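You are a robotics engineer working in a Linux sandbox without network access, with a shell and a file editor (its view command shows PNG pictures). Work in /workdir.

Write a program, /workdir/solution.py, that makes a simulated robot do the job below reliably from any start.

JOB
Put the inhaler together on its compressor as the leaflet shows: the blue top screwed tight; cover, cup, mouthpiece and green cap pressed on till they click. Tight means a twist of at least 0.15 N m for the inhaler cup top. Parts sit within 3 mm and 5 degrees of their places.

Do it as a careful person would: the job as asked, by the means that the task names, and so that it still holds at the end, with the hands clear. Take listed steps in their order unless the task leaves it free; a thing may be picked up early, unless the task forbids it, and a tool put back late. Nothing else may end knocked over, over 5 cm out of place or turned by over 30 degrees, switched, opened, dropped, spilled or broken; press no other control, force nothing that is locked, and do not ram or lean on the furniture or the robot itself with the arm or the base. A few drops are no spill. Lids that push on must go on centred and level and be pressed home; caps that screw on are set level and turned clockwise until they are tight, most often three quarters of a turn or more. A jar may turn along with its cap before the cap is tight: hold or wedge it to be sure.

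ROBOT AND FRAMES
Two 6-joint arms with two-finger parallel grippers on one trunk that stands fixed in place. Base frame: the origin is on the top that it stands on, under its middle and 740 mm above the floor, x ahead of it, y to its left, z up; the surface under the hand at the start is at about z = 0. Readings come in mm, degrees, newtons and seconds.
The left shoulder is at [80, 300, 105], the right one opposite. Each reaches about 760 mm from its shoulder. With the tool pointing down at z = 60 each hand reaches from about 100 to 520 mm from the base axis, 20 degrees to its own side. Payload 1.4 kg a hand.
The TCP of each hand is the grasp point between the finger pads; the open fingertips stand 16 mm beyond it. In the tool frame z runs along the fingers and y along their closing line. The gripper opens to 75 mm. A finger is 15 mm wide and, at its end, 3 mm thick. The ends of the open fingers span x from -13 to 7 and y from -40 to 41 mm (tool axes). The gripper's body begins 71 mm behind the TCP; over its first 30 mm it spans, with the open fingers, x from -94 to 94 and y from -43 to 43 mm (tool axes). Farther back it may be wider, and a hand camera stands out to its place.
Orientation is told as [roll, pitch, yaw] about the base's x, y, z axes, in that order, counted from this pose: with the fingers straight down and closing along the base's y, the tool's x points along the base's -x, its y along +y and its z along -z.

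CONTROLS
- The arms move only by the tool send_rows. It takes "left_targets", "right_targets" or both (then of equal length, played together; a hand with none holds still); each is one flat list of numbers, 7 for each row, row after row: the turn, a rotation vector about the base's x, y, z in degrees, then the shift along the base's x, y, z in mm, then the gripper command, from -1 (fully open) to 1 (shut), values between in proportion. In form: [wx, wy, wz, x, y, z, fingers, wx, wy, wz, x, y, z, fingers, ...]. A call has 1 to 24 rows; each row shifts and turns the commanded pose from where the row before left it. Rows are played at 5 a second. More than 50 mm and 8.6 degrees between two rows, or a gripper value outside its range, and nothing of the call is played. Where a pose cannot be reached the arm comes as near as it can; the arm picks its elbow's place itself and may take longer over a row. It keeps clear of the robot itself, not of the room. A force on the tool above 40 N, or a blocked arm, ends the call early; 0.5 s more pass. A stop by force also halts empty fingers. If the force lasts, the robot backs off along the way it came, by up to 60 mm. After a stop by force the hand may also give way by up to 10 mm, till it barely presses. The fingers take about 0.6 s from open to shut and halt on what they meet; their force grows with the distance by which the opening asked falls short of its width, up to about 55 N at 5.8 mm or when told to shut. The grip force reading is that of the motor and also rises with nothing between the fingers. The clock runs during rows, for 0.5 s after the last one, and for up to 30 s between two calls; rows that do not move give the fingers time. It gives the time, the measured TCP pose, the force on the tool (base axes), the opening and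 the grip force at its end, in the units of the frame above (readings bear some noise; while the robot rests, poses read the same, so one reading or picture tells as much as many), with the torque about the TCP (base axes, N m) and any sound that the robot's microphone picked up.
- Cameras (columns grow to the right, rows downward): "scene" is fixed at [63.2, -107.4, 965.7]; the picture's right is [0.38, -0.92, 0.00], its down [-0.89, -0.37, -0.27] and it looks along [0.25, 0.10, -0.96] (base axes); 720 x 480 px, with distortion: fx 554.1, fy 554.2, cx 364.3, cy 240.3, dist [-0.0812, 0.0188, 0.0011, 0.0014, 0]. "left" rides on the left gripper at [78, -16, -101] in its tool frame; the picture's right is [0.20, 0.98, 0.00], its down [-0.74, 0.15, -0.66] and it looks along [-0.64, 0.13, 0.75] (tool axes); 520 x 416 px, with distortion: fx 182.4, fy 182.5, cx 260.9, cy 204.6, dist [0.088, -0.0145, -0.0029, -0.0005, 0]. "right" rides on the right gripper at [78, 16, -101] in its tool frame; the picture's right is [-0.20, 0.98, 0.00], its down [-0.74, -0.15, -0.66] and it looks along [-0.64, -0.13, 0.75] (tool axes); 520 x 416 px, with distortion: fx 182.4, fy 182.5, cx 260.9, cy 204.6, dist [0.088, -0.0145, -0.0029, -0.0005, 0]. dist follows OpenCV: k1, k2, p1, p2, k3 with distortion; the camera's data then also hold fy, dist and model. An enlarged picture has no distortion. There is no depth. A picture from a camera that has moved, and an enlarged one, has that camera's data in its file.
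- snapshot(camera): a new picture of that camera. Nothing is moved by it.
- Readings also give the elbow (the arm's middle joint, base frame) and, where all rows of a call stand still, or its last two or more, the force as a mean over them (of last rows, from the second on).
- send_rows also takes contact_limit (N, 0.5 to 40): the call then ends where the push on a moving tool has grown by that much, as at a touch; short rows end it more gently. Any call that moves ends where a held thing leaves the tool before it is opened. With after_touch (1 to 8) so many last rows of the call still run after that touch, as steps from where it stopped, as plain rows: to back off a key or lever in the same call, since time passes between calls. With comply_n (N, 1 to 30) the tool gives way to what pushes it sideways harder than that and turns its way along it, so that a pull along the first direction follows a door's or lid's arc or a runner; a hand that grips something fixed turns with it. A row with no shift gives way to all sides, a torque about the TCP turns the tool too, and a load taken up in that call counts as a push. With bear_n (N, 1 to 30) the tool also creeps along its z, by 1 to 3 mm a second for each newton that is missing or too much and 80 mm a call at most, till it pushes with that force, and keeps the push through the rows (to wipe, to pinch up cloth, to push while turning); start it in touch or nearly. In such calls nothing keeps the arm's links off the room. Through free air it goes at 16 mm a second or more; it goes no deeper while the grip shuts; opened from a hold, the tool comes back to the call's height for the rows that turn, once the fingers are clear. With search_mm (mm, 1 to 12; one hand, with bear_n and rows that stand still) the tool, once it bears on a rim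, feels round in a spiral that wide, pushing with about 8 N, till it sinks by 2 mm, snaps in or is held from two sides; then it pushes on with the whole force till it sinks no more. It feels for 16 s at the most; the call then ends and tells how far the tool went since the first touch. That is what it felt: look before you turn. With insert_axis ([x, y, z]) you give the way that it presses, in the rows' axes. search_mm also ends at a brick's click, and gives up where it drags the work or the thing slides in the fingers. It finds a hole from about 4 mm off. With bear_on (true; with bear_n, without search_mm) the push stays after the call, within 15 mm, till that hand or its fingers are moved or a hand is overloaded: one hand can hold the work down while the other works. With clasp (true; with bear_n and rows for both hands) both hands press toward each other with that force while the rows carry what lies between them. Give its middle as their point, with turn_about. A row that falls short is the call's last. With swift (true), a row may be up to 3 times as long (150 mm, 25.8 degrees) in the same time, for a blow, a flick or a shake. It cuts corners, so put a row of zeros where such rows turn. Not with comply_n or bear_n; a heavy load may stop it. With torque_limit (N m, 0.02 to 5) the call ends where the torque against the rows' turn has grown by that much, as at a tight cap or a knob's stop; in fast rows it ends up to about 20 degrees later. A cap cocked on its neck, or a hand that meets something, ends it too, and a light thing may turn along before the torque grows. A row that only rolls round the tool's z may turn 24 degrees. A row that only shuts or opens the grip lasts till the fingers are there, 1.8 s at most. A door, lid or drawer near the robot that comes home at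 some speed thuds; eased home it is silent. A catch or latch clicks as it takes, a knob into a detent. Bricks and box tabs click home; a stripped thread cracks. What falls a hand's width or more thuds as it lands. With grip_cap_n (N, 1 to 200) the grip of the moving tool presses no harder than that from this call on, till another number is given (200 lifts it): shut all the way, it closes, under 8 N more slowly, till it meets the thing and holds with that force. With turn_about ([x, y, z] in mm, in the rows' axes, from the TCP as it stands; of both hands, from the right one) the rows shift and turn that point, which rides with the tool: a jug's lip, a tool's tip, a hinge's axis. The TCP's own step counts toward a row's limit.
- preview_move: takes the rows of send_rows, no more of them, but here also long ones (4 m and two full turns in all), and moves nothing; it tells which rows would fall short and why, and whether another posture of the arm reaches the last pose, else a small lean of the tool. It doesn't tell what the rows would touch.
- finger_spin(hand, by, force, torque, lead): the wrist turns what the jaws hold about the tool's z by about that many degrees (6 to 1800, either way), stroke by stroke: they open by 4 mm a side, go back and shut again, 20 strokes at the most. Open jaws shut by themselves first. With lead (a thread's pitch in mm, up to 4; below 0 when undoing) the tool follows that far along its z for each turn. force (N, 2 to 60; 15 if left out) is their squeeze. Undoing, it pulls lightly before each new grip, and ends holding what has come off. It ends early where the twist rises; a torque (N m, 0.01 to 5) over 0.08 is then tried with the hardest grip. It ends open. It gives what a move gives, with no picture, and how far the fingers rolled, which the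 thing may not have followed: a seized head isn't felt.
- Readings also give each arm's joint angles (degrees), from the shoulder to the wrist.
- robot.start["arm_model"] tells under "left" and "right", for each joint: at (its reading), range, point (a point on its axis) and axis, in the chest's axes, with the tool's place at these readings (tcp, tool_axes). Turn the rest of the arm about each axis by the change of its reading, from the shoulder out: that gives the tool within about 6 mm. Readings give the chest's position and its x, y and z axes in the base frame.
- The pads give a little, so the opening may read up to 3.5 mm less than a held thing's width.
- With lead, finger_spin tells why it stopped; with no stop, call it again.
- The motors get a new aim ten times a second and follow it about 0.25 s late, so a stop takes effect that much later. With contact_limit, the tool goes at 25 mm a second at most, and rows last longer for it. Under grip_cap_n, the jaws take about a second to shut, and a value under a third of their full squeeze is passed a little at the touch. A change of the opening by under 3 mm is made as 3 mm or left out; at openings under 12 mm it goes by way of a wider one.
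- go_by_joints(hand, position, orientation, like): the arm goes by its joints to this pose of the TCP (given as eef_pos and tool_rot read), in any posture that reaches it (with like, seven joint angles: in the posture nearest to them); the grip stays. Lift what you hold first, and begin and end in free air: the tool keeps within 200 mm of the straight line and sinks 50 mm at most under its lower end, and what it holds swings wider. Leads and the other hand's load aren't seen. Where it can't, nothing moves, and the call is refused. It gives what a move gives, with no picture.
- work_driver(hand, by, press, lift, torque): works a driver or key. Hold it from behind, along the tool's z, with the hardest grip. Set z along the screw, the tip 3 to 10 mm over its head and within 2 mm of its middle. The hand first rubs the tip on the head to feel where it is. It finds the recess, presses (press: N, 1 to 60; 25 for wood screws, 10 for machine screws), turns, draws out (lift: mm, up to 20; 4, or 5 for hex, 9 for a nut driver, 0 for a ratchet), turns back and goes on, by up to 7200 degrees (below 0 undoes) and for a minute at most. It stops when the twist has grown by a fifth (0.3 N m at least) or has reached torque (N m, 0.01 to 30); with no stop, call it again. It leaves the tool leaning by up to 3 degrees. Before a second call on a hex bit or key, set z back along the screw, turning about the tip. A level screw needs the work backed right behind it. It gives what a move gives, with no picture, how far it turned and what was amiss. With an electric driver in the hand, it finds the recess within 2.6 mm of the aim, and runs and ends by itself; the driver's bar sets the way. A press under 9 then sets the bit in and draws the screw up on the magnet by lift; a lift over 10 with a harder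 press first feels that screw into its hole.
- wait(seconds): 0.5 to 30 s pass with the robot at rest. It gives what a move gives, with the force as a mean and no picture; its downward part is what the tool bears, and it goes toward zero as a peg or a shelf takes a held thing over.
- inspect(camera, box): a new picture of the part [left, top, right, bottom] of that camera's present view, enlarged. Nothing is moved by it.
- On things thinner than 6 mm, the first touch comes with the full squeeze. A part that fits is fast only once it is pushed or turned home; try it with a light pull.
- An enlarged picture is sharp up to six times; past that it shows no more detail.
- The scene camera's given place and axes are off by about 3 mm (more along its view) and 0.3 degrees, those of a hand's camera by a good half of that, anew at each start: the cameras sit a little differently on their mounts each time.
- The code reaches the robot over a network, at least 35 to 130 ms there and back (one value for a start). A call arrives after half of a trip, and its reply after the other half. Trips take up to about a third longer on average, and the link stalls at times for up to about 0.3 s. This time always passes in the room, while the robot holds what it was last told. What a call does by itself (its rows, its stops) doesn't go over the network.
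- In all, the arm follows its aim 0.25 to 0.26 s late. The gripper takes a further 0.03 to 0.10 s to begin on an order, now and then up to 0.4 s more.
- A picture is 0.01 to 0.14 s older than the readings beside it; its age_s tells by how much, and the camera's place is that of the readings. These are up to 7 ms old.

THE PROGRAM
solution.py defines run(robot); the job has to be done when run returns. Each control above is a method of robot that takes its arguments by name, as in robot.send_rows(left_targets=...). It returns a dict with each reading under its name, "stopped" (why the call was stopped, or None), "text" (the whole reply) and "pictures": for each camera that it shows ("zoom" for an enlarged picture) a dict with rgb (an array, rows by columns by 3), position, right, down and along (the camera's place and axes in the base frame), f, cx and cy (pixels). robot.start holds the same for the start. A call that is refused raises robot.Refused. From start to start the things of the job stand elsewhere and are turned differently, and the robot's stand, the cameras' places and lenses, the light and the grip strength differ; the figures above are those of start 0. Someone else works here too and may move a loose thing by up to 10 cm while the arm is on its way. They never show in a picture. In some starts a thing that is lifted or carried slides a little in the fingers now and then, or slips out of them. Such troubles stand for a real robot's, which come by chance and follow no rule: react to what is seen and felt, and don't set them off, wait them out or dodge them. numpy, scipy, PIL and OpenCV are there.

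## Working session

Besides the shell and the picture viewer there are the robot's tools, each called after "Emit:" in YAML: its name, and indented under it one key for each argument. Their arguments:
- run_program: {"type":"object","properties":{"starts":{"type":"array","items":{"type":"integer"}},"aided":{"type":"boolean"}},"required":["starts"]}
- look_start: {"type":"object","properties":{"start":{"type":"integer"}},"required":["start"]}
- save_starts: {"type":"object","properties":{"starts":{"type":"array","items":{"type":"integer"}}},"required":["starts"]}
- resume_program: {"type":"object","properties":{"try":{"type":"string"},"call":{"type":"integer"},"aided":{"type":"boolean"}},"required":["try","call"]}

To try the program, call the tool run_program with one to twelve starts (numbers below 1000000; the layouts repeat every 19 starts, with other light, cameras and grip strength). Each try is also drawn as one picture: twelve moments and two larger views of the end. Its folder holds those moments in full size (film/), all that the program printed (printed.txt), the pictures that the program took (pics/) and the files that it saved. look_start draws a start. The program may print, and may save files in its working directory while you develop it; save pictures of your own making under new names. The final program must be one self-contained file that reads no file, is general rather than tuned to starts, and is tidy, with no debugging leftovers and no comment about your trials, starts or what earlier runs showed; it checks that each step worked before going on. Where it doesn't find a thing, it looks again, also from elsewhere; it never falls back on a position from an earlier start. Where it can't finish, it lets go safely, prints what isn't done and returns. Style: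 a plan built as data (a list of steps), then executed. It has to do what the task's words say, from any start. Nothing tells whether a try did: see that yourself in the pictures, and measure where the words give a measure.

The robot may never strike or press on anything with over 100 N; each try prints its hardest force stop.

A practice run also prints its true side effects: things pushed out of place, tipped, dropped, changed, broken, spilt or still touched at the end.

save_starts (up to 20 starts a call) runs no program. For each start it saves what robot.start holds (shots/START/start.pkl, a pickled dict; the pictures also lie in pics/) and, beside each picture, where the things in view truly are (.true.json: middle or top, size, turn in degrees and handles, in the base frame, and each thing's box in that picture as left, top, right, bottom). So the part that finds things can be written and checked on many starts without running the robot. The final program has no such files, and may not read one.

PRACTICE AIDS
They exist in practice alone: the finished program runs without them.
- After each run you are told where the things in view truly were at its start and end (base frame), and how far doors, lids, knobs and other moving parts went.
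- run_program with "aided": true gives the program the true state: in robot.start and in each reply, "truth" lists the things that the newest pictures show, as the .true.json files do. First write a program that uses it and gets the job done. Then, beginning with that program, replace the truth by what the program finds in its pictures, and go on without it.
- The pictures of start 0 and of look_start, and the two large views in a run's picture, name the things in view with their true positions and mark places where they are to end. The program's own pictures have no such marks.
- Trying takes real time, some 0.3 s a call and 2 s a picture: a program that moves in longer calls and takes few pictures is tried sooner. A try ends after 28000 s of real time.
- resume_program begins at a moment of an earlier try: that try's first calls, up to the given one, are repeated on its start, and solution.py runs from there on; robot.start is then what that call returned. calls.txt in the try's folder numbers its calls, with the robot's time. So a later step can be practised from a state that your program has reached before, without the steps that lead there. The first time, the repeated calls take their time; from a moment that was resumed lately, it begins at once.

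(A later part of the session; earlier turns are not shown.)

```bash
cd /workdir && cat src/plan.py
```

```text
# ---------------------------------------------------------------- planning holds and ways

STANDOFF, HOVER, FULL_PUSH = 42.0, 12.0, 24.0
FINGER_ENDS = np.array([(7.0, 0, 16), (-6.0, 0, 16)])
STEP = 15
TURNS = pose(spin(2, np.arange(0.0, 360.0, STEP)))


def dislike(value, needed, ample):
    """Nothing where a margin is ample, rising steeply to where it is just enough, and endless below that."""
    lack = np.clip((ample - value) / (ample - needed), 0, 1)
    return np.where(value < needed, np.inf, lack ** 2 + 3 * lack ** 8)


def pad_margin(points):
    """How far points in the tool's frame lie within the outline of the finger pads."""
    x, z = points[..., 0], points[..., 2]
    return np.min([7 - x, 16 - z, (x + 19 - 0.875 * z) / 1.33, z + 12], 0)


Holds = namedtuple("Holds", "name tools widths costs")


@functools.cache
def holds_of(name):
    """The ways to hold a part across its axis. tools[k, turn] are in the part's frame."""
    part = PARTS[name]
    found, stoutest = [], max(band[0] for band in part.bands)
    for (radius, low, high), lean in itertools.product(part.bands, range(-170, 181, 10)):
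        R, wall = tool_axes(0, lean), np.outer(np.arange(low + 0.5, high - 0.5, 0.5), UP)
        for height in np.arange(low - 12, high + 16, np.clip((high - low) / 12, 1.0, 3.0 if part.round else 1.5)):
            tcps = corners(np.arange(-14, 15.0), [0], [height])
            touch = np.min([np.clip((pad_margin((wall - tcps[:, None] + UP * off) @ R) - 0.5) / 4, 0, 1).sum(1) * 0.5
                            for off in (-1.5, 1.5)], 0)
            beyond = ((tcps[:, None] + FINGER_ENDS @ R.T)[..., 0] * np.sign(lean)).max(1)
            touch *= (beyond < 0.73 * stoutest) | (abs(R[0, 2]) < 0.6)
            k = np.argmax(np.minimum(touch, 13) - 0.12 * np.abs(tcps[:, 0] + 3 * R[0, 0]))
            if touch[k] > 1.0:
                found.append((pose(R, tcps[k]), 2 * radius, 1.5 * dislike(touch[k], 0.0, 11.0)))
    for s, beyond in itertools.product((1, -1) if part.length else (), (0.45 * stoutest, 0.7 * stoutest)):
        found.append((pose(axes((1, 0, 0), (0, s, 0)), (beyond - 16, 0, part.length / 2)), part.length, 1.0))
    tools, widths, costs = map(np.array, zip(*found))
    tools, costs = TURNS @ tools[:, None], costs[:, None]

    def room(opened, off=0.0):
        middles = hand_middles("left", tools[:, :1] if part.round else tools, widths[:, None] + opened)
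        return (part.shape.depth(middles + UP * off) - HAND_BALLS["left"][:, 3]).min(-1) + np.zeros(len(TURNS))

    costs = costs + np.where((room(0.0) < -0.3) | (room(part.play) < 1.5), np.inf, 0.0)
    costs += 0.8 * sum(np.minimum(room(0.0, off), room(0.0, -off)) < -0.3 for off in (1.0, 2.0))
    costs += 0.0 if part.round else dislike(room(part.play), 0.5, 4.5)
    usable = np.isfinite(costs).any(1)
    return Holds(name, tools[usable], widths[usable], costs[usable])


def holds_with(held):
    """The ways to hold a part, and as the last of them the way that it is held now."""
    name, tools, widths, costs = holds_of(held.name)
    now = np.where(PARTS[name].round | (np.arange(len(TURNS)) == 0), 6.0, np.inf)
    return Holds(name, np.vstack([tools, [TURNS @ inv(held.grip)]]), np.r_[widths, held.width], np.vstack([costs, now]))


def robot_room(arm, points):
    """Distance from points to the robot's pole, its feet and its other arm."""
    other = arm.rig.arms[OTHER[arm.hand]]
    T, joints, _ = chain(other.hand, other.q)
    rods = [(np.zeros(3), UP * 1000, 30), (np.zeros(3), UP, 55), *((foot * (1, 1, 0), foot, 45) for foot in FOOT.values()),
            (joints[1], joints[2], 48), (joints[2], joints[3], 48), (joints[3], joints[4], 45),
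            (joints[4], apply(T, (-35, 0, -70)), 62), (apply(T, (-20, 0, -70)), apply(T, (0, 0, -10)), 45),
            (joints[4], apply(T, (88, 0, -105)), 38)]
    return np.min([off_segment(points, a, b) - radius for a, b, radius in rods], 0)


def clearance(world, arm, q, width, skip=()):
    """The room left round the fingertips and round the rest of the arm, for many postures."""
    T, joints, _ = chain(arm.hand, q + arm.error[:6])
    hand, links = hand_middles(arm.hand, T, width) + arm.error[6:], LINK_BALLS[6:, :6] @ joints
    radii = np.r_[HAND_BALLS[arm.hand][:, 3], LINK_BALLS[6:, 6]]
    room = world.room(np.concatenate([hand, links], -2), skip) - radii
    own = np.minimum(robot_room(arm, hand[:, FINGERTIPS - 2:]), off_segment(hand[:, FINGERTIPS - 2:], joints[:, None, 1], joints[:, None, 2]) - 45)
    own = np.concatenate([own, robot_room(arm, links[:, 3:]) - 10], 1) - np.r_[radii[FINGERTIPS - 2:-8], radii[-5:]]
    return room[:, :FINGERTIPS].min(1), np.minimum(room[:, FINGERTIPS:].min(1), own.min(1) - 8)


def camera_height(tool):
    return tool[..., 2, :] @ (78.0, 0.0, -101.0, 1.0)


def lift_for(world, name, P):
    """How far a part at pose P has to be lifted to come free."""
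    x, y, z = apply(inv(world.seat(name)), P[:3, 3])
    return max(25.0, PARTS[name].clear + HOVER - z) if math.hypot(x, y) < 15 and z > -15 else 25.0


def strain(world, arm, holds, P, costs, lift, pressing):
    """The costs of the holds, grown by how awkward each is for a part at pose P; endless where the arm can't."""
    name, part = holds.name, PARTS[holds.name]
    tools = P @ holds.tools
    slope = np.abs(tools[..., 2, 1])
    cost = np.where((slope < 0.45) & (tools[..., 2, 2] < 0.1), costs + 8 * slope ** 2, np.inf)

    def add(judge):
        live = np.isfinite(cost)
        if live.any():
            cost[live] += judge(tools[live], np.broadcast_to(holds.widths[:, None], live.shape)[live])

    def reach(T, _):
        q = arm.joints_at(T)
        ends = backed(T, STANDOFF), shifted(T, UP * lift)
        spare = np.min([joint_room(q)] + [joint_room(arm.joints_at(end)) + 2 for end in ends], 0)
        toll = dislike(spare, 2.5, 14.0) + 0.3 * dislike(q[:, 2], 30.0, 70.0) + 0.4 * (1 + T[:, 2, 2])
        if P[2, 3] > DECK - 6:
            eye = camera_height(T) - DECK
            toll += dislike(eye, -70.0, 30.0) + 1.2 * np.clip((15 - eye) / 30, 0, 1)
        for failed in world.shunned:
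            alike = np.clip((np.einsum("nij,ij->n", T[:, :3, :3], failed[:3, :3]) - 2.6) / 0.4, 0, 1)
            toll += 1.2 * alike * (np.linalg.norm(T[:, :3, 3] - failed[:3, 3], axis=1) < 90)
        if pressing:
            lead = lead_for(arm.hand, q, -UP * FULL_PUSH)
            toll += dislike(joint_room(q + lead), -6.0, 8.0) + np.abs(lead).max(1) / 40
        return toll

    def room(opened, back, needed):
        def judge(T, width):
            tips, rest = clearance(world, arm, arm.joints_at(backed(T, back)), width + opened, (name,))
            return (dislike(tips, needed, needed + 6.0) + dislike(rest, 2.5, 24.0)) / 2
        return judge

    for judge in (reach, room(part.play, 0.0, -0.5), room(0.0, 0.0, -0.5), room(part.play, STANDOFF / 2, 1.5),
                  room(part.play, STANDOFF, 1.5)):
        add(judge)
    return cost


def swept(cost, steps):
    """The worst that each hold meets while its part is turned clockwise on its seat by some steps."""
    return np.max([np.roll(cost, k, -1) for k in range(steps + 1)], 0)


def free_spots(world, name, count=4):
    """Roomy, flat places for setting a part down on its way."""
    grid = corners(np.arange(170.0, 430.0, 10.0), np.arange(-260.0, 261.0, 10.0), [0]).reshape(26, 53, 3)
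    room = np.min([np.minimum(SHAPES[n].depth(apply(inv(T), grid + UP * 20)), 90) for n, T in world.places.items()
                   if n not in (name, "board", "plates")], 0)
    score = np.where(np.abs(world.inside_board(grid)) > PARTS[name].shape.radius + 8, room, 0)
    spots = [grid[i, j] for value, i, j in peaks(score - 0.06 * np.abs(grid[..., 1]), count, 9) if value > 35]
    return [spot + UP * world.level(spot) for spot in spots]


class Move(namedtuple("Move", "arm width start pick goal final sweep", defaults=[0.0])):
    """A part goes from start to goal, taken with the tool at pick. final: no further hold is needed."""

    def has_slid(self, far=7.0, wide=10.0):
        return np.any(np.greater(gap(self.arm.held.grip, inv(self.pick) @ self.start), (far, wide)))


def table_stops(world, name):
    """The poses in which a part may be set down on its way."""
    part = PARTS[name]
    for spot, (R, height, steady) in itertools.product(free_spots(world, name), part.rests):
        for yaw in range(0, 360 * bool(steady), 360 if part.round and R[2, 2] > 0.99 else 45):
            P = pose(spin(2, yaw) @ R, spot + UP * height)
            yield shifted(P, (spot - apply(P, part.shape.centre)) * (1, 1, 0))


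def plan_move(world, arms, name, set_aside=False):
    """The first move of the best series that takes a part to its seat, if need be with stops for a new hold.

    The part may arrive turned any way; the less it has to turn clockwise afterwards, the better.
    """
    holder = next((a for a, arm in enumerate(arms) if arm.held), None)
    holds = holds_of(name) if holder is None else holds_with(arms[holder].held)
    part, stop_cost = PARTS[name], 3.0 + world.handled[name] / 2
    steps = np.arange(len(TURNS))
    turning = np.where(steps < 23, steps / 10, 0.3) * (not part.round)

    def strains(P, costs=holds.costs, pressing=False):
        return np.array([strain(world, arm, holds, P, costs, lift_for(world, name, P), pressing) for arm in arms])

    def merged(cost):
        return cost.min(-1, keepdims=True) if part.round else cost

    if holder is None:
        starts = [world.righted(name) @ flip for flip in part.flips]
        tables = [strains(P) for P in starts]
    else:
        starts, tables = [arms[holder].tool @ arms[holder].held.grip], [np.full((len(arms), *holds.costs.shape), np.inf)]
        tables[0][holder, -1, 0] = 0.0
    stations, seat = starts + [world.seat(name)], len(starts)
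    arrival = strains(stations[seat], 0.0, pressing=part.clicks and part.round)
    arrival = swept(arrival, part.stroke // STEP)
    tables.append(holds.costs + np.min([np.roll(arrival, -k, -1) + turning[k] for k in steps], 0))
    taking, fitting = merged(np.min(tables[:seat], 0)), merged(tables[seat])
    direct = (taking + fitting).min()
    if set_aside or direct > taking.min() + fitting.min() + stop_cost or not np.isfinite(direct):
        stations += table_stops(world, name)
        tables += map(strains, stations[seat + 1:])
    flat = np.array([merged(table).ravel() for table in tables])
    legs = np.array([(row + flat).min(1) for row in flat]) + stop_cost
    left, following = dijkstra(np.where(np.isfinite(legs), legs, 0), indices=seat, return_predecessors=True)
    start = np.argmin(left[:seat])
    to = seat + 1 + np.argmin(np.r_[legs[start, seat + 1:], np.inf]) if set_aside else following[start]
    if not seat <= to < len(stations) or not np.isfinite(legs[start, to]):
        raise Setback(f"no way to take the {name} to its place")
    a, k, both = np.unravel_index(np.argmin(flat[start] + flat[to]), fitting.shape)
    first, last = (tables[s][a, k].argmin() if part.round else both for s in (start, to))
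    if to == seat:
        last = np.argmin(arrival[a, k] + np.roll(turning, first))
    pick, place = stations[start] @ holds.tools[k, first], stations[to] @ holds.tools[k, last]
    goal = place @ inv(pick) @ stations[start]
    return Move(arms[a], holds.widths[k], stations[start], pick, goal, to == seat)


def plan_turn(world, arms, name):
    """A hold from above on a part that stands on its seat, for the first of the strokes that turn it clockwise."""
    part, holds, P = PARTS[name], holds_of(name), world.righted(name)
    if not world.stands(name, part.sink + 3):
        raise Setback(f"the {name} sits askew")
    way = 195.0 if part.stroke else (world.yaw_left(name, P) + 20) % 360 - 20
    needed = max(0, math.ceil((way - 4) / STEP))
    stout = np.where(np.isclose(holds.widths, 2 * part.bands[0][0]), 0.0, np.inf)[:, None]
    home = pose(P[:3, :3], world.seat(name)[:3, 3])
    strains = np.array([strain(world, arm, holds, home, stout, part.sink, part.clicks) for arm in arms])
    own = holds.costs + 2.5 * part.clicks * (1 + holds.tools[..., 2, 2])

    def costs(begin, end):
        return own + np.roll(swept(strains, end - begin), begin, -1)

    to_come = 0.35 * np.arange(needed, -1, -1.0)
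    for begin in () if part.stroke else range(needed - 1, 0, -1):
        to_come[begin] = 2.0 + min(costs(begin, end).min() + to_come[end] for end in range(begin + 1, needed + 1))
    total, steps = min((costs(0, end).min() + to_come[end], end) for end in range(min(needed, 1), needed + 1))
    if not np.isfinite(total):
        raise Setback(f"no way to take hold of the {name} on its seat")
    a, k, first = np.unravel_index(np.argmin(costs(0, steps)), strains.shape)
    sweep = way if steps == needed else STEP * steps
    return Move(arms[a], holds.widths[k], P, P @ holds.tools[k, first], turned(P, -UP * sweep, P[:3, 3]),
                steps == needed, sweep)


def route(world, arm, goal, wanted=22.0):
    """Corners of a way through free air to a posture, with whatever the hand holds."""
    start, skip = arm.q, (arm.held.name,) if arm.held else ()
    weights = np.array([1.3, 1.2, 1.0, 0.7, 0.6, 0.4])
    if joint_room(goal) < -1.5:
        raise Setback(f"out of the {arm.hand} arm's reach")

    def room(q):
        tips, rest = clearance(world, arm, q, arm.width if not arm.held else arm.held.width, skip)
        if arm.held:
            T = arm.tool_at(q) @ arm.held.grip
            points = PARTS[arm.held.name].points[::4] @ np.swapaxes(T[:, :3, :3], 1, 2) + T[:, None, :3, 3]
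            tips = np.minimum(tips, world.room(points, skip).min(1))
        return np.min([tips, rest, arm.tool_at(q)[:, 2, 3] - 75], 0)

    ends = np.array([start, goal])
    end_room, end_places = room(ends), arm.tool_at(ends)[:, :3, 3]

    def free(q):
        away = np.linalg.norm(arm.tool_at(q)[:, None, :3, 3] - end_places, axis=-1)
        return room(q) >= np.minimum(wanted, (end_room - 3.0 + wanted / 60 * np.maximum(away - 8, 0)).min(1))

    rng = np.random.default_rng(1)
    nodes = start + (goal - start) * rng.choice([0, 0, 0.25, 0.5, 0.75, 1, 1], (500, 1))
    nodes = nodes + rng.normal(size=nodes.shape) * rng.choice([6, 14, 28], (500, 1)) - (0, 8, 4, 4, 0, 0)
    nodes = np.vstack([arm.joints_at(shifted(arm.tool_at(ends), UP * rise)) for rise in (30, 60, 100)] + [nodes])
    nodes = np.clip(nodes, JOINT_LOW + 3, JOINT_HIGH - 3)
    nodes = np.vstack([ends, nodes[free(nodes)][:160]])
    lengths = np.linalg.norm((nodes[:, None] - nodes) * weights, axis=-1) + 12.0
    checked = set()
    for _ in range(400):
        _, following = dijkstra(lengths, indices=1, return_predecessors=True)
        path = [0]
        while path[-1] > 1 or len(path) == 1:
            path.append(following[path[-1]])
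        if path[-1] < 0:
            break
        for a, b in zip(path, path[1:]):
            if (a, b) not in checked and not free(np.linspace(nodes[a], nodes[b], int(lengths[a, b] / 1.5))).all():
                lengths[a, b] = lengths[b, a] = 0
                break
            checked.add((a, b))
        else:
            return nodes[path[1:]]
    if wanted > 5:
        return route(world, arm, goal, wanted / 2)
    raise Setback(f"no free way for the {arm.hand} arm")
```

```bash
cd /workdir && cat src/eyes.py
```

```text
# ---------------------------------------------------------------- looking

FOUND = 0.45
FINDING_ORDER = ("cone", "cap", "top", "filter", "mouthpiece", "cover", "cup")
WORK_AREA = corners(range(125, 500, 25), range(-425, 426, 25), (20, 70))


def robot_screen(hand, q, width=75.0):
    T, joints, _ = chain(hand, q)
    middles = np.vstack([hand_middles(hand, T, width), LINK_BALLS[:, :6] @ joints, FOOT[hand], FOOT[hand] - 60 * UP])
    return Balls(np.column_stack([middles, np.r_[HAND_BALLS[hand][:, 3], LINK_BALLS[:, 6], 50, 45]])), np.eye(4)


def around(point, reach):
    return point + corners(*[(-reach, reach)] * 3)


def nearest_turn(P, like):
    """A round part's pose, turned about its own axis to be most like another."""
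    return pose(swing(like[:3, 2], P[:3, 2]) @ like[:3, :3], P[:3, 3])


class Eyes:
    """Takes pictures, and from them keeps the world and the arms' errors up to date."""

    def __init__(self, rig, world):
        self.rig, self.world = rig, world
        self.lenses = {camera: View(pic) for camera, pic in rig.robot.start["pictures"].items()}
        self.casts = {camera: np.zeros(3, np.float32) for camera in self.lenses}
        self.mounts = {hand: inv(arm.told) @ self.lenses[hand].told for hand, arm in rig.arms.items()}

    def view(self, camera, points=None):
        """A new picture, enlarged on some points if they are given."""
        lens = self.place(camera, self.lenses[camera])
        view = View(self.rig.picture(camera, None if points is None else lens.box(points)), self.casts[camera])
        if camera in SIDE:
            self.rig.arms[camera].told = view.told @ inv(self.mounts[camera])
        return self.place(camera, view)

    def place(self, camera, view):
        """Give a view its best known pose, and the parts of the robot that stand before it."""
        arms = self.rig.arms
        view.T = arms[camera].tool @ self.mounts[camera] if camera in arms else self.lenses[camera].T
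        view.screens = [(hand_shape(arm.read("opening")), arm.tool) for arm in arms.values()]
        view.screens += [robot_screen(hand, arm.q, arm.read("opening")) for hand, arm in arms.items() if hand != camera]
        return view

    def obstacles(self, skip=()):
        """What may hide an edge: the things that stand about, and those in the hands."""
        held = [(SHAPES[arm.held.name], arm.tool @ arm.held.grip) for arm in self.rig.arms.values()
                if arm.held and arm.held.name not in skip]
        return self.world.things(skip=(*skip, "board", "leaflet", "plates")) + held

    def balance(self, camera, view):
        cast = colour_cast(view, self.world)
        self.casts[camera] = self.casts[camera] + cast
        view.features -= cast

    def correct(self, arm, items, others, pivot, noise, enough=0.4, sign=-1.0):
        """Learn an arm's error from things that its camera sees (sign -1), or that it holds (sign 1)."""
        rates = np.vstack([joint_rates(arm.hand, arm.q, pivot), np.eye(3, 6)]).T
        sight = np.r_[unit(pivot - items[0][0].eye), 0, 0, 0]
        noise = np.diag(np.repeat(noise, 3)) ** 2 + np.outer(sight, sight) * (0.005 * math.dist(pivot, items[0][0].eye)) ** 2
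        spread = rates @ arm.doubt @ rates.T + noise
        sizes, ways = np.linalg.eigh(spread)
        starts = corners(*[(0, -1.4, 1.4) if k >= 4 and size > 45 else [0] for k, size in enumerate(sizes)])
        result = max((fit(items, (ways * np.sqrt(sizes)).T, pivot, others, 3, start) for start in starts),
                     key=lambda result: result.evidence)
        if result.support < enough or result.count < 25:
            return False
        gain = arm.doubt @ rates.T @ np.linalg.inv(spread)
        arm.error = arm.error + sign * gain @ np.r_[apply(result.move, pivot) - pivot, turn_of(result.move[:3, :3])]
        arm.doubt = arm.doubt - gain @ (spread - result.spread) @ gain.T
        return True

    def get_bearings(self, arm):
        """A wide picture from the hand, set right by the things in it."""
        world, view = self.world, self.view(arm.hand)
        loose = [name for name in ("board", *PARTS) if name in world.places and name not in (*world.fitted, "cup")]
        items = [(view, SHAPES[name], world.places[name], 1.0 if name == "board" else 0.5) for name in loose]
        items += assembly_items([view], world, world.places["compressor"]) if "compressor" in world.places else []
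        others = self.obstacles(skip=(*loose, "compressor", *world.fitted))
        for _ in range(2):
            if self.correct(arm, items, others, apply(arm.tool, (0, 0, STANDOFF)), (1.2, 0.3)):
                break
            arm.doubt = arm.doubt + 3 * DRIFT
        self.balance(arm.hand, self.place(arm.hand, view))
        return view

    def sight_assembly(self, arm, name, points):
        """Set an arm right by the compressor, with a close picture of some points. Gives that picture."""
        world = self.world
        views = [self.get_bearings(arm), self.view(arm.hand, points())]
        if arm.held:
            self.check_grip(arm, views[1])
        items = assembly_items(views, world, world.places["compressor"])
        pivot = world.seat(name)[:3, 3] + UP * PARTS[name].sink
        if not self.correct(arm, items, self.obstacles(skip=("compressor", *world.fitted)), pivot, (0.2, 0.2), 0.3):
            world.doubted.add("compressor")
            raise Setback("the compressor isn't where it was")
        return self.place(arm.hand, views[1])

    def overview(self, points):
        """The scene camera's picture of the compressor and some points, set right by the compressor; or None."""
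        T = self.world.places["compressor"]
        view = self.view("scene", np.vstack([apply(T, corners((-88, 88), (-58, 58), [DECK])), points]))
        result = fit(assembly_items([view], self.world, T), motions_of(np.diag([2, 2, 0.3]), [UP]), T[:3, 3],
                     self.obstacles(skip=("compressor", *self.world.fitted)))
        view.T = inv(result.move) @ view.T
        return view if result.support > 0.55 and result.count > 40 else None

    def sight_seat(self, arm, name):
        """Bring the known places of a held part and of its seat into agreement with the pictures."""
        def held():
            return apply(arm.tool @ arm.held.grip, PARTS[name].points)

        self.sight_assembly(arm, name, lambda: np.vstack([held(), around(self.world.seat(name)[:3, 3], 18)]))
        view = self.overview(held())
        if view and view.sees(held()).mean() > 0.5:
            T = arm.tool @ arm.held.grip
            self.correct(arm, [(view, SHAPES[name], T, 1.0)], self.obstacles(skip=(name,)), T[:3, 3], (0.6, 0.8), sign=1.0)

    def check_grip(self, arm, view=None):
        """See how the part sits between the fingers; it may have slid."""
        name, part = arm.held.name, PARTS[arm.held.name]
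        arm.check_hold()
        view = view or self.view(arm.hand, apply(arm.tool @ arm.held.grip, part.points * 1.3))
        tool = arm.tool
        T, (x, y, z) = tool @ arm.held.grip, tool[:3, :3].T
        results = []
        for slide in (1.0, 3.0):
            turns = [x * 1.2, y * 5.0 * slide, z * 1.2] + ([] if part.round else [T[:3, 2] * 4.0])
            results.append(fit([(view, part.shape, T, 1.0)], motions_of([x * 2.2 * slide, y * 1.2, z * 2.2 * slide], turns),
                               tool[:3, 3], self.obstacles(skip=(name,))))
        result = results[1] if results[1].support > results[0].support + 0.07 else results[0]
        if result.support > 0.25:
            arm.held = arm.held._replace(grip=inv(tool) @ result.move @ T)

    def check_part(self, arm, name):
        """Look closely at a part that the hand is about to take; False if it isn't where it was."""
        if self.world.on_seat(name):
            self.check_seat(arm, name)
            return True
        self.get_bearings(arm)
        part, T = PARTS[name], self.world.places[name]
        spot = apply(T, part.shape.centre)
        for reach in (0.0, 25.0):
            view = self.view(arm.hand, around(spot, part.shape.radius + reach))
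            sighting = recognise(view, self.world, name, spot, [T], 20.0 + reach)
            if sighting.score > FOUND:
                break
        else:
            del self.world.places[name]
            return False
        found = max((sighting.T @ flip for flip in part.flips), key=lambda P: P[:3, 2] @ T[:3, 2])
        self.world.put(name, nearest_turn(found, T) if part.round else found)
        return True

    def find_on_seat(self, views, name, like=None):
        """Look for a part on its seat or just above it: first how high it stands, then which way it faces."""
        part, seat = PARTS[name], self.world.seat(name)
        like = seat if like is None else pose(levelled(like)[:3, :3], seat[:3, 3])
        motions = motions_of(np.diag([1.0, 1.0, 2.5]), list(np.eye(3)[:2] * 3.0) + ([] if part.round else [UP * 6.0]))

        def tried(T):
            result = fit([(view, part.shape, T, 1.0) for view in views], motions, T[:3, 3], self.obstacles(skip=(name,)))
            return result._replace(move=result.move @ T)

        def score(result):
            return result.support * min(1.0, result.count / 20) - 0.003 * max(0.0, result.move[2, 3] - seat[2, 3])

        best = max((tried(shifted(like, UP * rise)) for rise in np.arange(0, part.sink + 1, 5.0)), key=score)
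        if not part.round:
            others = [tried(pose((like @ T)[:3, :3], best.move[:3, 3])) for T in TURNS[1:]]
            best = max([best] + others, key=lambda result: result.evidence + 2.0 * (gap(result.move, like)[1] < 12))
        return Sighting(best.move if score(best) > 0.25 else None, score(best))

    def check_seat(self, arm, name):
        """Look how a part sits on the compressor, held or let go."""
        world, part = self.world, PARTS[name]
        points = apply(world.seat(name), part.points)
        points = np.vstack([points - UP * 12, points + UP * 12])
        views = [self.sight_assembly(arm, name, lambda: points)] + ([] if part.round else [self.overview(points)])
        like = arm.tool @ arm.held.grip if arm.held else world.places.get(name)
        T = self.find_on_seat(list(filter(None, views)), name, like).T
        if T is None:
            world.places.pop(name, None)
            raise Setback(f"the {name} isn't on its seat")
        if arm.held:
            arm.held = arm.held._replace(grip=inv(arm.tool) @ T)
        else:
            world.put(name, T)

    def survey(self, camera, names):
        """Look for things from where a camera stands."""
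        world, arm = self.world, self.rig.arms.get(camera)
        wide = self.get_bearings(arm) if arm and "board" in world.places else self.view(camera)
        if "board" not in world.places:
            found = find_board(wide)
            if not found:
                return
            world.put("board", found[0])
            self.lenses[camera].T = wide.T = found[1] @ wide.T
            self.balance(camera, wide)
        if "compressor" in names:
            self.find_compressor(camera, wide)
        if "compressor" in world.places:
            if "leaflet" not in world.places:
                world.put("leaflet", find_leaflet(wide, world))
            for name in [name for name in FINDING_ORDER if name in names]:
                self.find_part(camera, wide, name)

    def find_compressor(self, camera, wide):
        world, fits = self.world, []
        guesses = [T for name, T in world.places.items() if name == "compressor"] + compressor_guesses(wide)
        for middle in guesses[:1 + ("compressor" in world.places)]:
            view = self.view(camera, apply(middle, corners((-110, 110), (-80, 80), (0, 90 + 15 * len(world.fitted)))))
            for T in guesses:
                result = fit(assembly_items([view], world, T), motions_of(np.diag([4, 4, 0.5]), [UP * 3]), T[:3, 3])
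                T = levelled(result.move @ T)
                fits.append((result, T, view.sees(apply(T, corners((SOCKET, SPIGOT), (-10, 10), [DECK + 5]))).all()))
        most = max(result.count for result, _, _ in fits) + 1
        score, T, whole = max(((result.support * min(1.0, 0.3 + result.count / most), T, whole)
                               for result, T, whole in fits), key=lambda f: f[0])
        if score > 0.5 and whole:
            world.put("compressor", T)

    def find_part(self, camera, wide, name):
        world, best = self.world, Sighting(None, FOUND)
        if name in world.handled:
            sighting = self.find_on_seat([self.view(camera, around(world.seat(name)[:3, 3] + UP * 20, 42))], name)
            best = max(best, sighting._replace(score=sighting.score + 0.1), key=lambda s: s.score)
        for height in (20.0, DECK + 12) if name in world.handled else (20.0,):
            for spot in part_spots(wide, world, name, height):
                if best.score < 0.58:
                    best = max(best, recognise(self.view(camera, around(spot, 42)), world, name, spot), key=lambda s: s.score)
        if best.T is not None:
            world.put(name, best.T)
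```

```bash
cd /workdir && cat src/job.py
```

```text
# ---------------------------------------------------------------- the steps

Held = namedtuple("Held", "name grip width seated")
LOOKOUTS = ((70, 12, (290, 340, 140)), (0, 15, (290, 290, 150)), (-35, 20, (260, 170, 160)), (-80, 25, (320, 170, 170)))
ASIDES = np.array([(0, 0), (0, 0), (0, 0), (1.8, 0), (-1.8, 0), (0, 1.8), (0, -1.8), (0, 0), (3.5, 0), (-3.5, 0)])
TRIES, TIGHT = 9, 0.25


class Job:
    def __init__(self, robot):
        self.rig, self.world = Rig(robot), World()
        self.eyes, self.arms = Eyes(self.rig, self.world), list(self.rig.arms.values())
        self.clicks, self.asides = 0, None

    @property
    def clicked(self):
        """Whether the part that is being fitted was heard to click."""
        return self.rig.clicks > self.clicks

    # moving about and searching

    def parkings(self, arm):
        """The posture out of the way that hides least from the scene camera, and one that shows the rest."""
        postures = [np.r_[swivel, PARKED[arm.hand][1:]] for swivel in range(-110, 1, 5)]
        eye = self.eyes.lenses["scene"].eye
        hidden = np.array([robot_screen(arm.hand, q)[0].hides(eye, WORK_AREA) for q in postures])
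        best = np.argmin(hidden.mean(1) + [abs(q[0] + 70) / 8000 for q in postures])
        return postures[best], postures[np.argmin((hidden * (0.1 + hidden[best])).sum(1))]

    def travel(self, arm, goal):
        arm.go(route(self.world, arm, goal), pace=1.1 if arm.held else 1.4)
        arm.take_aim()

    def park(self, arm, choice=0):
        goal = self.parkings(arm)[choice]
        if np.abs(arm.q - goal).max() > 5:
            self.travel(arm, goal)

    def get_ready(self):
        for arm in self.arms:
            arm.take_aim()
            arm.go([arm.joints_at(shifted(arm.tool, (-60, 0, 20))), self.parkings(arm)[0]], pace=1.4)

    def vantages(self):
        """Cameras to look from, each brought into place as it is asked for."""
        for choice in (0, 1):
            for arm in self.arms:
                self.park(arm, choice)
            yield "scene"
        for arm in self.arms:
            s = SIDE[arm.hand]
            for yaw, lean, (x, y, z) in LOOKOUTS:
                q = arm.joints_at(pose(tool_axes(yaw * s, lean), (x, y * s, z)))
                if np.min(clearance(self.world, arm, q[None], arm.width)) > 20:
                    self.travel(arm, q)
                    yield arm.hand
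            self.park(arm)

    def search(self, *names):
        def missing():
            return [name for name in names if name not in self.world.places or name in self.world.doubted]

        if missing():
            for camera in self.vantages():
                self.eyes.survey(camera, missing())
                if not missing():
                    return
            raise Setback("not found: " + ", ".join(missing()))

    # handling a part

    def reach_for(self, arm, tool, width):
        self.park(self.rig.arms[OTHER[arm.hand]])
        arm.width = min(75.0, width)
        self.travel(arm, arm.joints_at(backed(tool, STANDOFF)))

    def grasp(self, name, planner):
        """Shut the fingers on a part in the way that a planner finds best."""
        part, world, missed = PARTS[name], self.world, None
        for _ in range(4):
            self.search(name)
            if missed and gap(missed.start, world.places[name])[0] < 25:
                world.shunned.append(missed.pick)
                missed.arm.doubt = missed.arm.doubt + 4 * DRIFT
            move = planner(world, self.arms, name)
            arm, was = move.arm, move.start
            world.put(name, was)
            self.reach_for(arm, move.pick, move.width + part.play + 12)
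            missed = None if self.eyes.check_part(arm, name) else move
            if not missed and np.all(np.less(gap(was, world.righted(name)), (10, 10))):
                break
        else:
            raise Setback(f"the {name} keeps eluding the hand")
        place, seated = world.righted(name), world.on_seat(name)
        pick = place @ inv(was) @ move.pick
        arm.width = move.width + part.play
        arm.go(arm.line(backed(pick, STANDOFF * 0.6), pick), pace=0.6)
        arm.trim(np.zeros(3), pick[:3, 3], 0.8)
        grip = pose((inv(move.pick) @ was)[:3, :3], apply(inv(arm.tool), place[:3, 3]))
        del world.places[name]
        world.handled[name] += 1
        arm.fingers(0.0, part.squeeze)
        widths = holds_of(name).widths
        arm.held = Held(name, grip, widths[np.argmin(np.abs(widths - 1.2 - arm.read("opening")))], seated)
        arm.check_hold()
        return move

    def take(self, name):
        """Pick a part up in a way that brings it nearer to its seat."""
        move = self.grasp(name, plan_move)
        arm = move.arm
        arm.go(arm.line(shifted(arm.tool, UP * lift_for(self.world, name, move.start))), pace=0.7)
        arm.held = arm.held._replace(seated=False)
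        self.eyes.check_grip(arm)
        return move

    def let_go(self, arm):
        """Open the fingers and draw the hand back. A part that is left on its seat is looked at."""
        held, arm.held = arm.held, None
        self.world.put(held.name, arm.tool @ held.grip)
        self.world.doubted.add(held.name)
        arm.fingers(held.width + PARTS[held.name].play)
        arm.go(arm.line(backed(arm.tool, STANDOFF)), pace=0.7)
        if held.seated:
            self.eyes.check_seat(arm, held.name)

    def set_down(self, move):
        arm, name = move.arm, move.arm.held.name
        self.travel(arm, arm.joints_at(shifted(move.goal @ inv(arm.held.grip), UP * 25)))
        self.eyes.get_bearings(arm)
        self.eyes.check_grip(arm)
        if move.has_slid():
            raise Setback(f"the {name} has slid in the fingers")
        arm.follow(arm.line(shifted(move.goal @ inv(arm.held.grip), -UP * 1.5)), pace=0.4)
        self.let_go(arm)
        self.world.put(name, move.goal)

    def line_up(self, move, goal):
        """Hold the part just over the rim of its seat, where a dip of the shoulder will lead it in."""
        arm, name = move.arm, move.arm.held.name
        part = PARTS[name]
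        rim = goal[:3, 3] + UP * (part.sink - 1)
        for _ in range(5):
            self.eyes.sight_seat(arm, name)
            if move.has_slid():
                raise Setback(f"the {name} has slid in the fingers")
            held, origin = arm.tool @ arm.held.grip, arm.held.grip[:3, 3]
            slant = arm.rates(origin)[1] / arm.rates(origin)[1, 2]
            over, askew = held[2, 3] - goal[2, 3], gap(held, goal)[1] > 1.6
            miss = math.dist(held[:3, 3], rim + slant * (held[2, 3] - rim[2]))
            if miss < 0.6 and over < part.sink + 7.5 and not askew:
                return
            height = part.sink + 4 if miss < 3 and over < part.clear + 9 else part.clear + 6
            wanted = pose(goal[:3, :3], rim + slant * (goal[2, 3] + height - rim[2]))
            if askew or gap(held, wanted)[0] > 3.5:
                arm.go(arm.line(wanted @ inv(arm.held.grip)), pace=0.5)
            arm.trim(origin, wanted[:3, 3], 0.45)
        if miss > 3 or math.hypot(*(apply(arm.tool, origin) - wanted[:3, 3])[:2]) > 1.5:
            raise Setback(f"the {name} can't be lined up")

    def settle(self, arm, goal):
        """Lower a part that is lined up, stirring it where it catches. Gives whether it went in."""
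        part, origin = PARTS[arm.held.name], arm.held.grip[:3, 3]

        def height():
            return (apply(arm.tool, origin) - goal[:3, 3])[2]

        bottom = max(part.sink - 10.0, 0.0)
        entered = part.rise + 3 if part.stroke else (part.sink + bottom - 1) / 2
        arm.dip(origin, height() - bottom)
        for sideways in (0.7, 1.4, 2.2):
            if height() > entered:
                arm.stir(origin, sideways, 5.0 * part.clicks)
        if height() > entered:
            return False
        arm.follow(arm.line(shifted(goal @ inv(arm.held.grip), UP * part.rise * 0.3)), pace=0.3)
        return part.clicks or height() < part.rise + 3

    def lower(self, move):
        """Look at the seat from above, then lower the part onto it. Where it lands on a rim, try a little aside."""
        arm, goal, name = move.arm, move.goal, move.arm.held.name
        part, self.clicks = PARTS[name], self.rig.clicks
        tool, low = goal @ inv(arm.held.grip), part.clear + HOVER
        heights = np.linspace(np.clip(DECK + 55 - camera_height(tool), low, 90), low, 5)
        postures = arm.joints_at(shifted(tool, np.outer(heights, UP)))
        self.travel(arm, postures[np.argmax(np.minimum(joint_room(postures), 3.0))])
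        ahead = unit((goal[:3, 3] - apply(arm.tool, self.eyes.mounts[arm.hand][:3, 3])) * (1, 1, 0))
        for _ in range(3):
            tried = shifted(goal, next(self.asides) @ np.array([ahead, np.cross(UP, ahead)]))
            self.line_up(move, tried)
            if self.settle(arm, tried):
                arm.held = arm.held._replace(seated=True)
                return
            arm.follow(arm.line(shifted(tried @ inv(arm.held.grip), UP * (part.sink + 5))), pace=0.5)
        arm.doubt = arm.doubt + 2 * DRIFT
        raise Setback(f"the {name} doesn't go onto its seat")

    def insert(self, name):
        """Take a part, change the hold on the way if need be, and lower it onto its seat."""
        for _ in range(5):
            move = None if any(arm.held for arm in self.arms) else self.take(name)
            if not move or move.has_slid(3.0, 5.0):
                move = plan_move(self.world, self.arms, name)
            if move.final:
                self.lower(move)
                return move
            self.set_down(move)
        raise Setback(f"no good hold on the {name}")

    def face(self, arm, sweep, within):
        """Turn a held part clockwise on its seat, look, and make up for a small miss. Gives what is left to turn."""
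        name = arm.held.name
        for _ in range(0 if PARTS[name].round else 4):
            if abs(sweep) > within:
                way = arm.arc(arm.tool, self.world.seat(name)[:3, 3], sweep)
                arm.follow(way, pace=0.8, lead=lead_for(arm.hand, way[-1], -UP * 3.0), torque_limit=TIGHT)
            self.eyes.check_seat(arm, name)
            sweep = self.world.yaw_left(name, arm.tool @ arm.held.grip)
            if not within < abs(sweep) < 10:
                break
        return sweep

    def press(self, arm):
        """Push the held part straight down, harder and harder till it clicks."""
        name, origin, clicks = arm.held.name, arm.held.grip[:3, 3], self.rig.clicks
        start = apply(arm.tool, origin)
        arm.follow(arm.line(shifted(arm.tool, -UP * max(start[2] - self.world.seat(name)[2, 3], 1.0))), pace=0.3)
        eased, lead = arm.aim, lead_for(arm.hand, arm.q, -UP, apply(arm.told, origin))
        for force in range(6, 28, 3):
            if self.rig.clicks > clicks or math.hypot(*(apply(arm.tool, origin) - start)[:2]) > 15:
                break
            arm.play(np.linspace(arm.aim, eased + lead * force, 4)[[1, 2, 3, 3]],
                     grip_cap_n=max(PARTS[name].squeeze, 1.5 * force))
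            if force in (21, 24) and self.rig.clicks == clicks:
                arm.stir(origin, 2.0, 0.0)
        arm.play(np.linspace(arm.aim, eased, 6)[[1, 2, 3, 4, 5, 5]])
        if not self.clicked:
            raise Setback(f"the {name} doesn't click")

    def stroke(self, arm, first, axis, sweep, pace=1.2, push=0.0):
        """Turn the tool clockwise about an upright axis, till the twist rises at the most. Gives the way it took."""
        way = arm.arc(first, axis, sweep)
        try:
            arm.follow(way[1:], pace, lead=lead_for(arm.hand, way[-1], -UP * push), torque_limit=TIGHT)
        except Setback:
            arm.follow(arm.line(turned(arm.tool, -UP * 7.0, axis)), pace=0.4)
        return way[:1 + np.argmin(np.linalg.norm(way - arm.q, axis=1))]

    def twist_released(self, arm, axis, width):
        """Open the fingers. The twist that leaves the arm is the one that the part had borne."""
        def twist():
            return (arm.read("ft_torque") + np.cross(arm.tool[:3, 3] - axis, arm.read("contact_force")) / 1000)[2]

        borne = twist()
        arm.play([arm.aim], width)
        arm.play([arm.aim] * 3)
        return borne - twist()

    # the three ways to fit a part; each takes up the work where an earlier attempt left it

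    def set_in(self, name):
        if not self.world.is_home(name):
            self.let_go(self.insert(name).arm)

    def press_on(self, name):
        """A part that has to face a certain way is set on loosely, then taken anew from above and turned."""
        part, world = PARTS[name], self.world
        if not (world.stands(name, part.sink - 1.5) or self.clicked and world.on_seat(name)):
            arm = self.insert(name).arm
            if part.round and not self.clicked:
                self.press(arm)
            self.let_go(arm)
        for _ in range(5):
            if self.clicked and world.is_home(name):
                return
            if self.clicked and not world.stands(name, part.sink):
                world.doubted.add(name)
            down = self.clicked and world.stands(name, SEATED)
            move = self.grasp(name, plan_turn)
            if abs(self.face(move.arm, move.sweep, 1.2)) < 10 and not down:
                self.press(move.arm)
                self.face(move.arm, 0.0, 2.5)
            self.let_go(move.arm)
        if not self.clicked:
            raise Setback(f"the {name} doesn't click")

    def screw_on(self, name):
        """Start the thread, then turn stroke by stroke. The grip slips before anything else can give."""
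        part, world = PARTS[name], self.world
        axis = world.seat(name)[:3, 3]
        if not world.stands(name, part.rise + 3):
            move = self.insert(name)
            first = shifted(move.goal @ inv(move.arm.held.grip), UP * part.rise * 0.3)
            self.stroke(move.arm, first, axis, part.stroke, push=2.0)
            self.let_go(move.arm)
        for squeeze in (20.0, 20.0, 26.0, 32.0):
            move = plan_turn(world, self.arms, name)
            arm, width, rise = move.arm, move.width + part.play, move.start[2, 3] - axis[2]
            lowest = shifted(move.pick, -UP * rise)
            self.reach_for(arm, move.pick, width + 6)
            self.eyes.check_seat(arm, name)
            arm.width = width
            arm.go(arm.line(move.pick), pace=0.7)
            for _ in range(int(rise / PITCH * 360 / move.sweep) + 3):
                arm.fingers(0.0, squeeze)
                rise = max(0.0, rise - PITCH * move.sweep / 360)
                way = self.stroke(arm, shifted(lowest, UP * rise), axis, move.sweep, 1.2 if rise > 1.5 else 0.6)
                twist = self.twist_released(arm, axis, width)
                arm.go(way[::-1], pace=1.5)
                if twist > TIGHT:
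                    break
            arm.go(arm.line(backed(arm.tool, STANDOFF)), pace=0.7)
            self.eyes.check_seat(arm, name)
            if twist > TIGHT and world.is_home(name):
                return
        raise Setback(f"the {name} doesn't get tight")

    # checking and trying again

    def recover(self):
        """Get the hands clear after a setback. A part that is on its seat is left there, another stays in the hand."""
        for arm in self.arms:
            with contextlib.suppress(Setback):
                if arm.held and arm.held.seated:
                    self.let_go(arm)
                elif arm.held:
                    arm.fingers(0.0, PARTS[arm.held.name].squeeze)
                    arm.check_hold()
            with contextlib.suppress(Setback):
                if not arm.held:
                    arm.fingers(max(arm.width, arm.read("opening") + 10, 30))
                if np.min(clearance(self.world, arm, arm.q[None], arm.width)) < 25:
                    arm.go(arm.line(shifted(arm.tool, UP * 30) if arm.held else backed(arm.tool, 30)), pace=0.6)

    def carry_out(self, name, action):
        """One step of the plan: do it, check it, and try again after a setback."""
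        self.clicks, self.asides, self.world.shunned = self.rig.clicks, itertools.cycle(ASIDES), []
        for attempt in range(TRIES):
            try:
                self.search("compressor", *([] if any(arm.held for arm in self.arms) else [name]))
                action(self, name)
                if not self.world.is_home(name):
                    raise Setback(f"the {name} isn't home")
                self.world.fitted.append(name)
                self.world.put(name, self.world.seat(name))
                return
            except Setback as setback:
                print(f"{name}: {setback}; trying again")
                self.world.shunned += [arm.tool for arm in self.arms]
                self.recover()
                if attempt % 3 == 2:
                    self.put_aside()
        raise Setback(f"the {name} could not be fitted")

    def put_aside(self):
        """Set down what a hand still holds."""
        for arm in self.arms * 3:
            with contextlib.suppress(Setback):
                if arm.held:
                    self.set_down(plan_move(self.world, self.arms, arm.held.name, set_aside=True))

    def stand_down(self):
        self.put_aside()
        for arm in self.arms:
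            with contextlib.suppress(Setback):
                self.park(arm)


PLAN = [
    ("filter", Job.set_in),
    ("cover", Job.press_on),
    ("cup", Job.press_on),
    ("cone", Job.set_in),
    ("top", Job.screw_on),
    ("mouthpiece", Job.press_on),
    ("cap", Job.press_on),
]


def run(robot):
    job = Job(robot)
    try:
        job.get_ready()
        with contextlib.suppress(Setback):
            job.search("compressor", *PARTS)
        for name, action in PLAN:
            job.carry_out(name, action)
    except Setback as setback:
        print(f"Stopped: {setback}.")
    job.stand_down()
    left = [name for name, _ in PLAN if name not in job.world.fitted]
    print("Not fitted: " + ", ".join(left) if left else "The inhaler is put together.")
```

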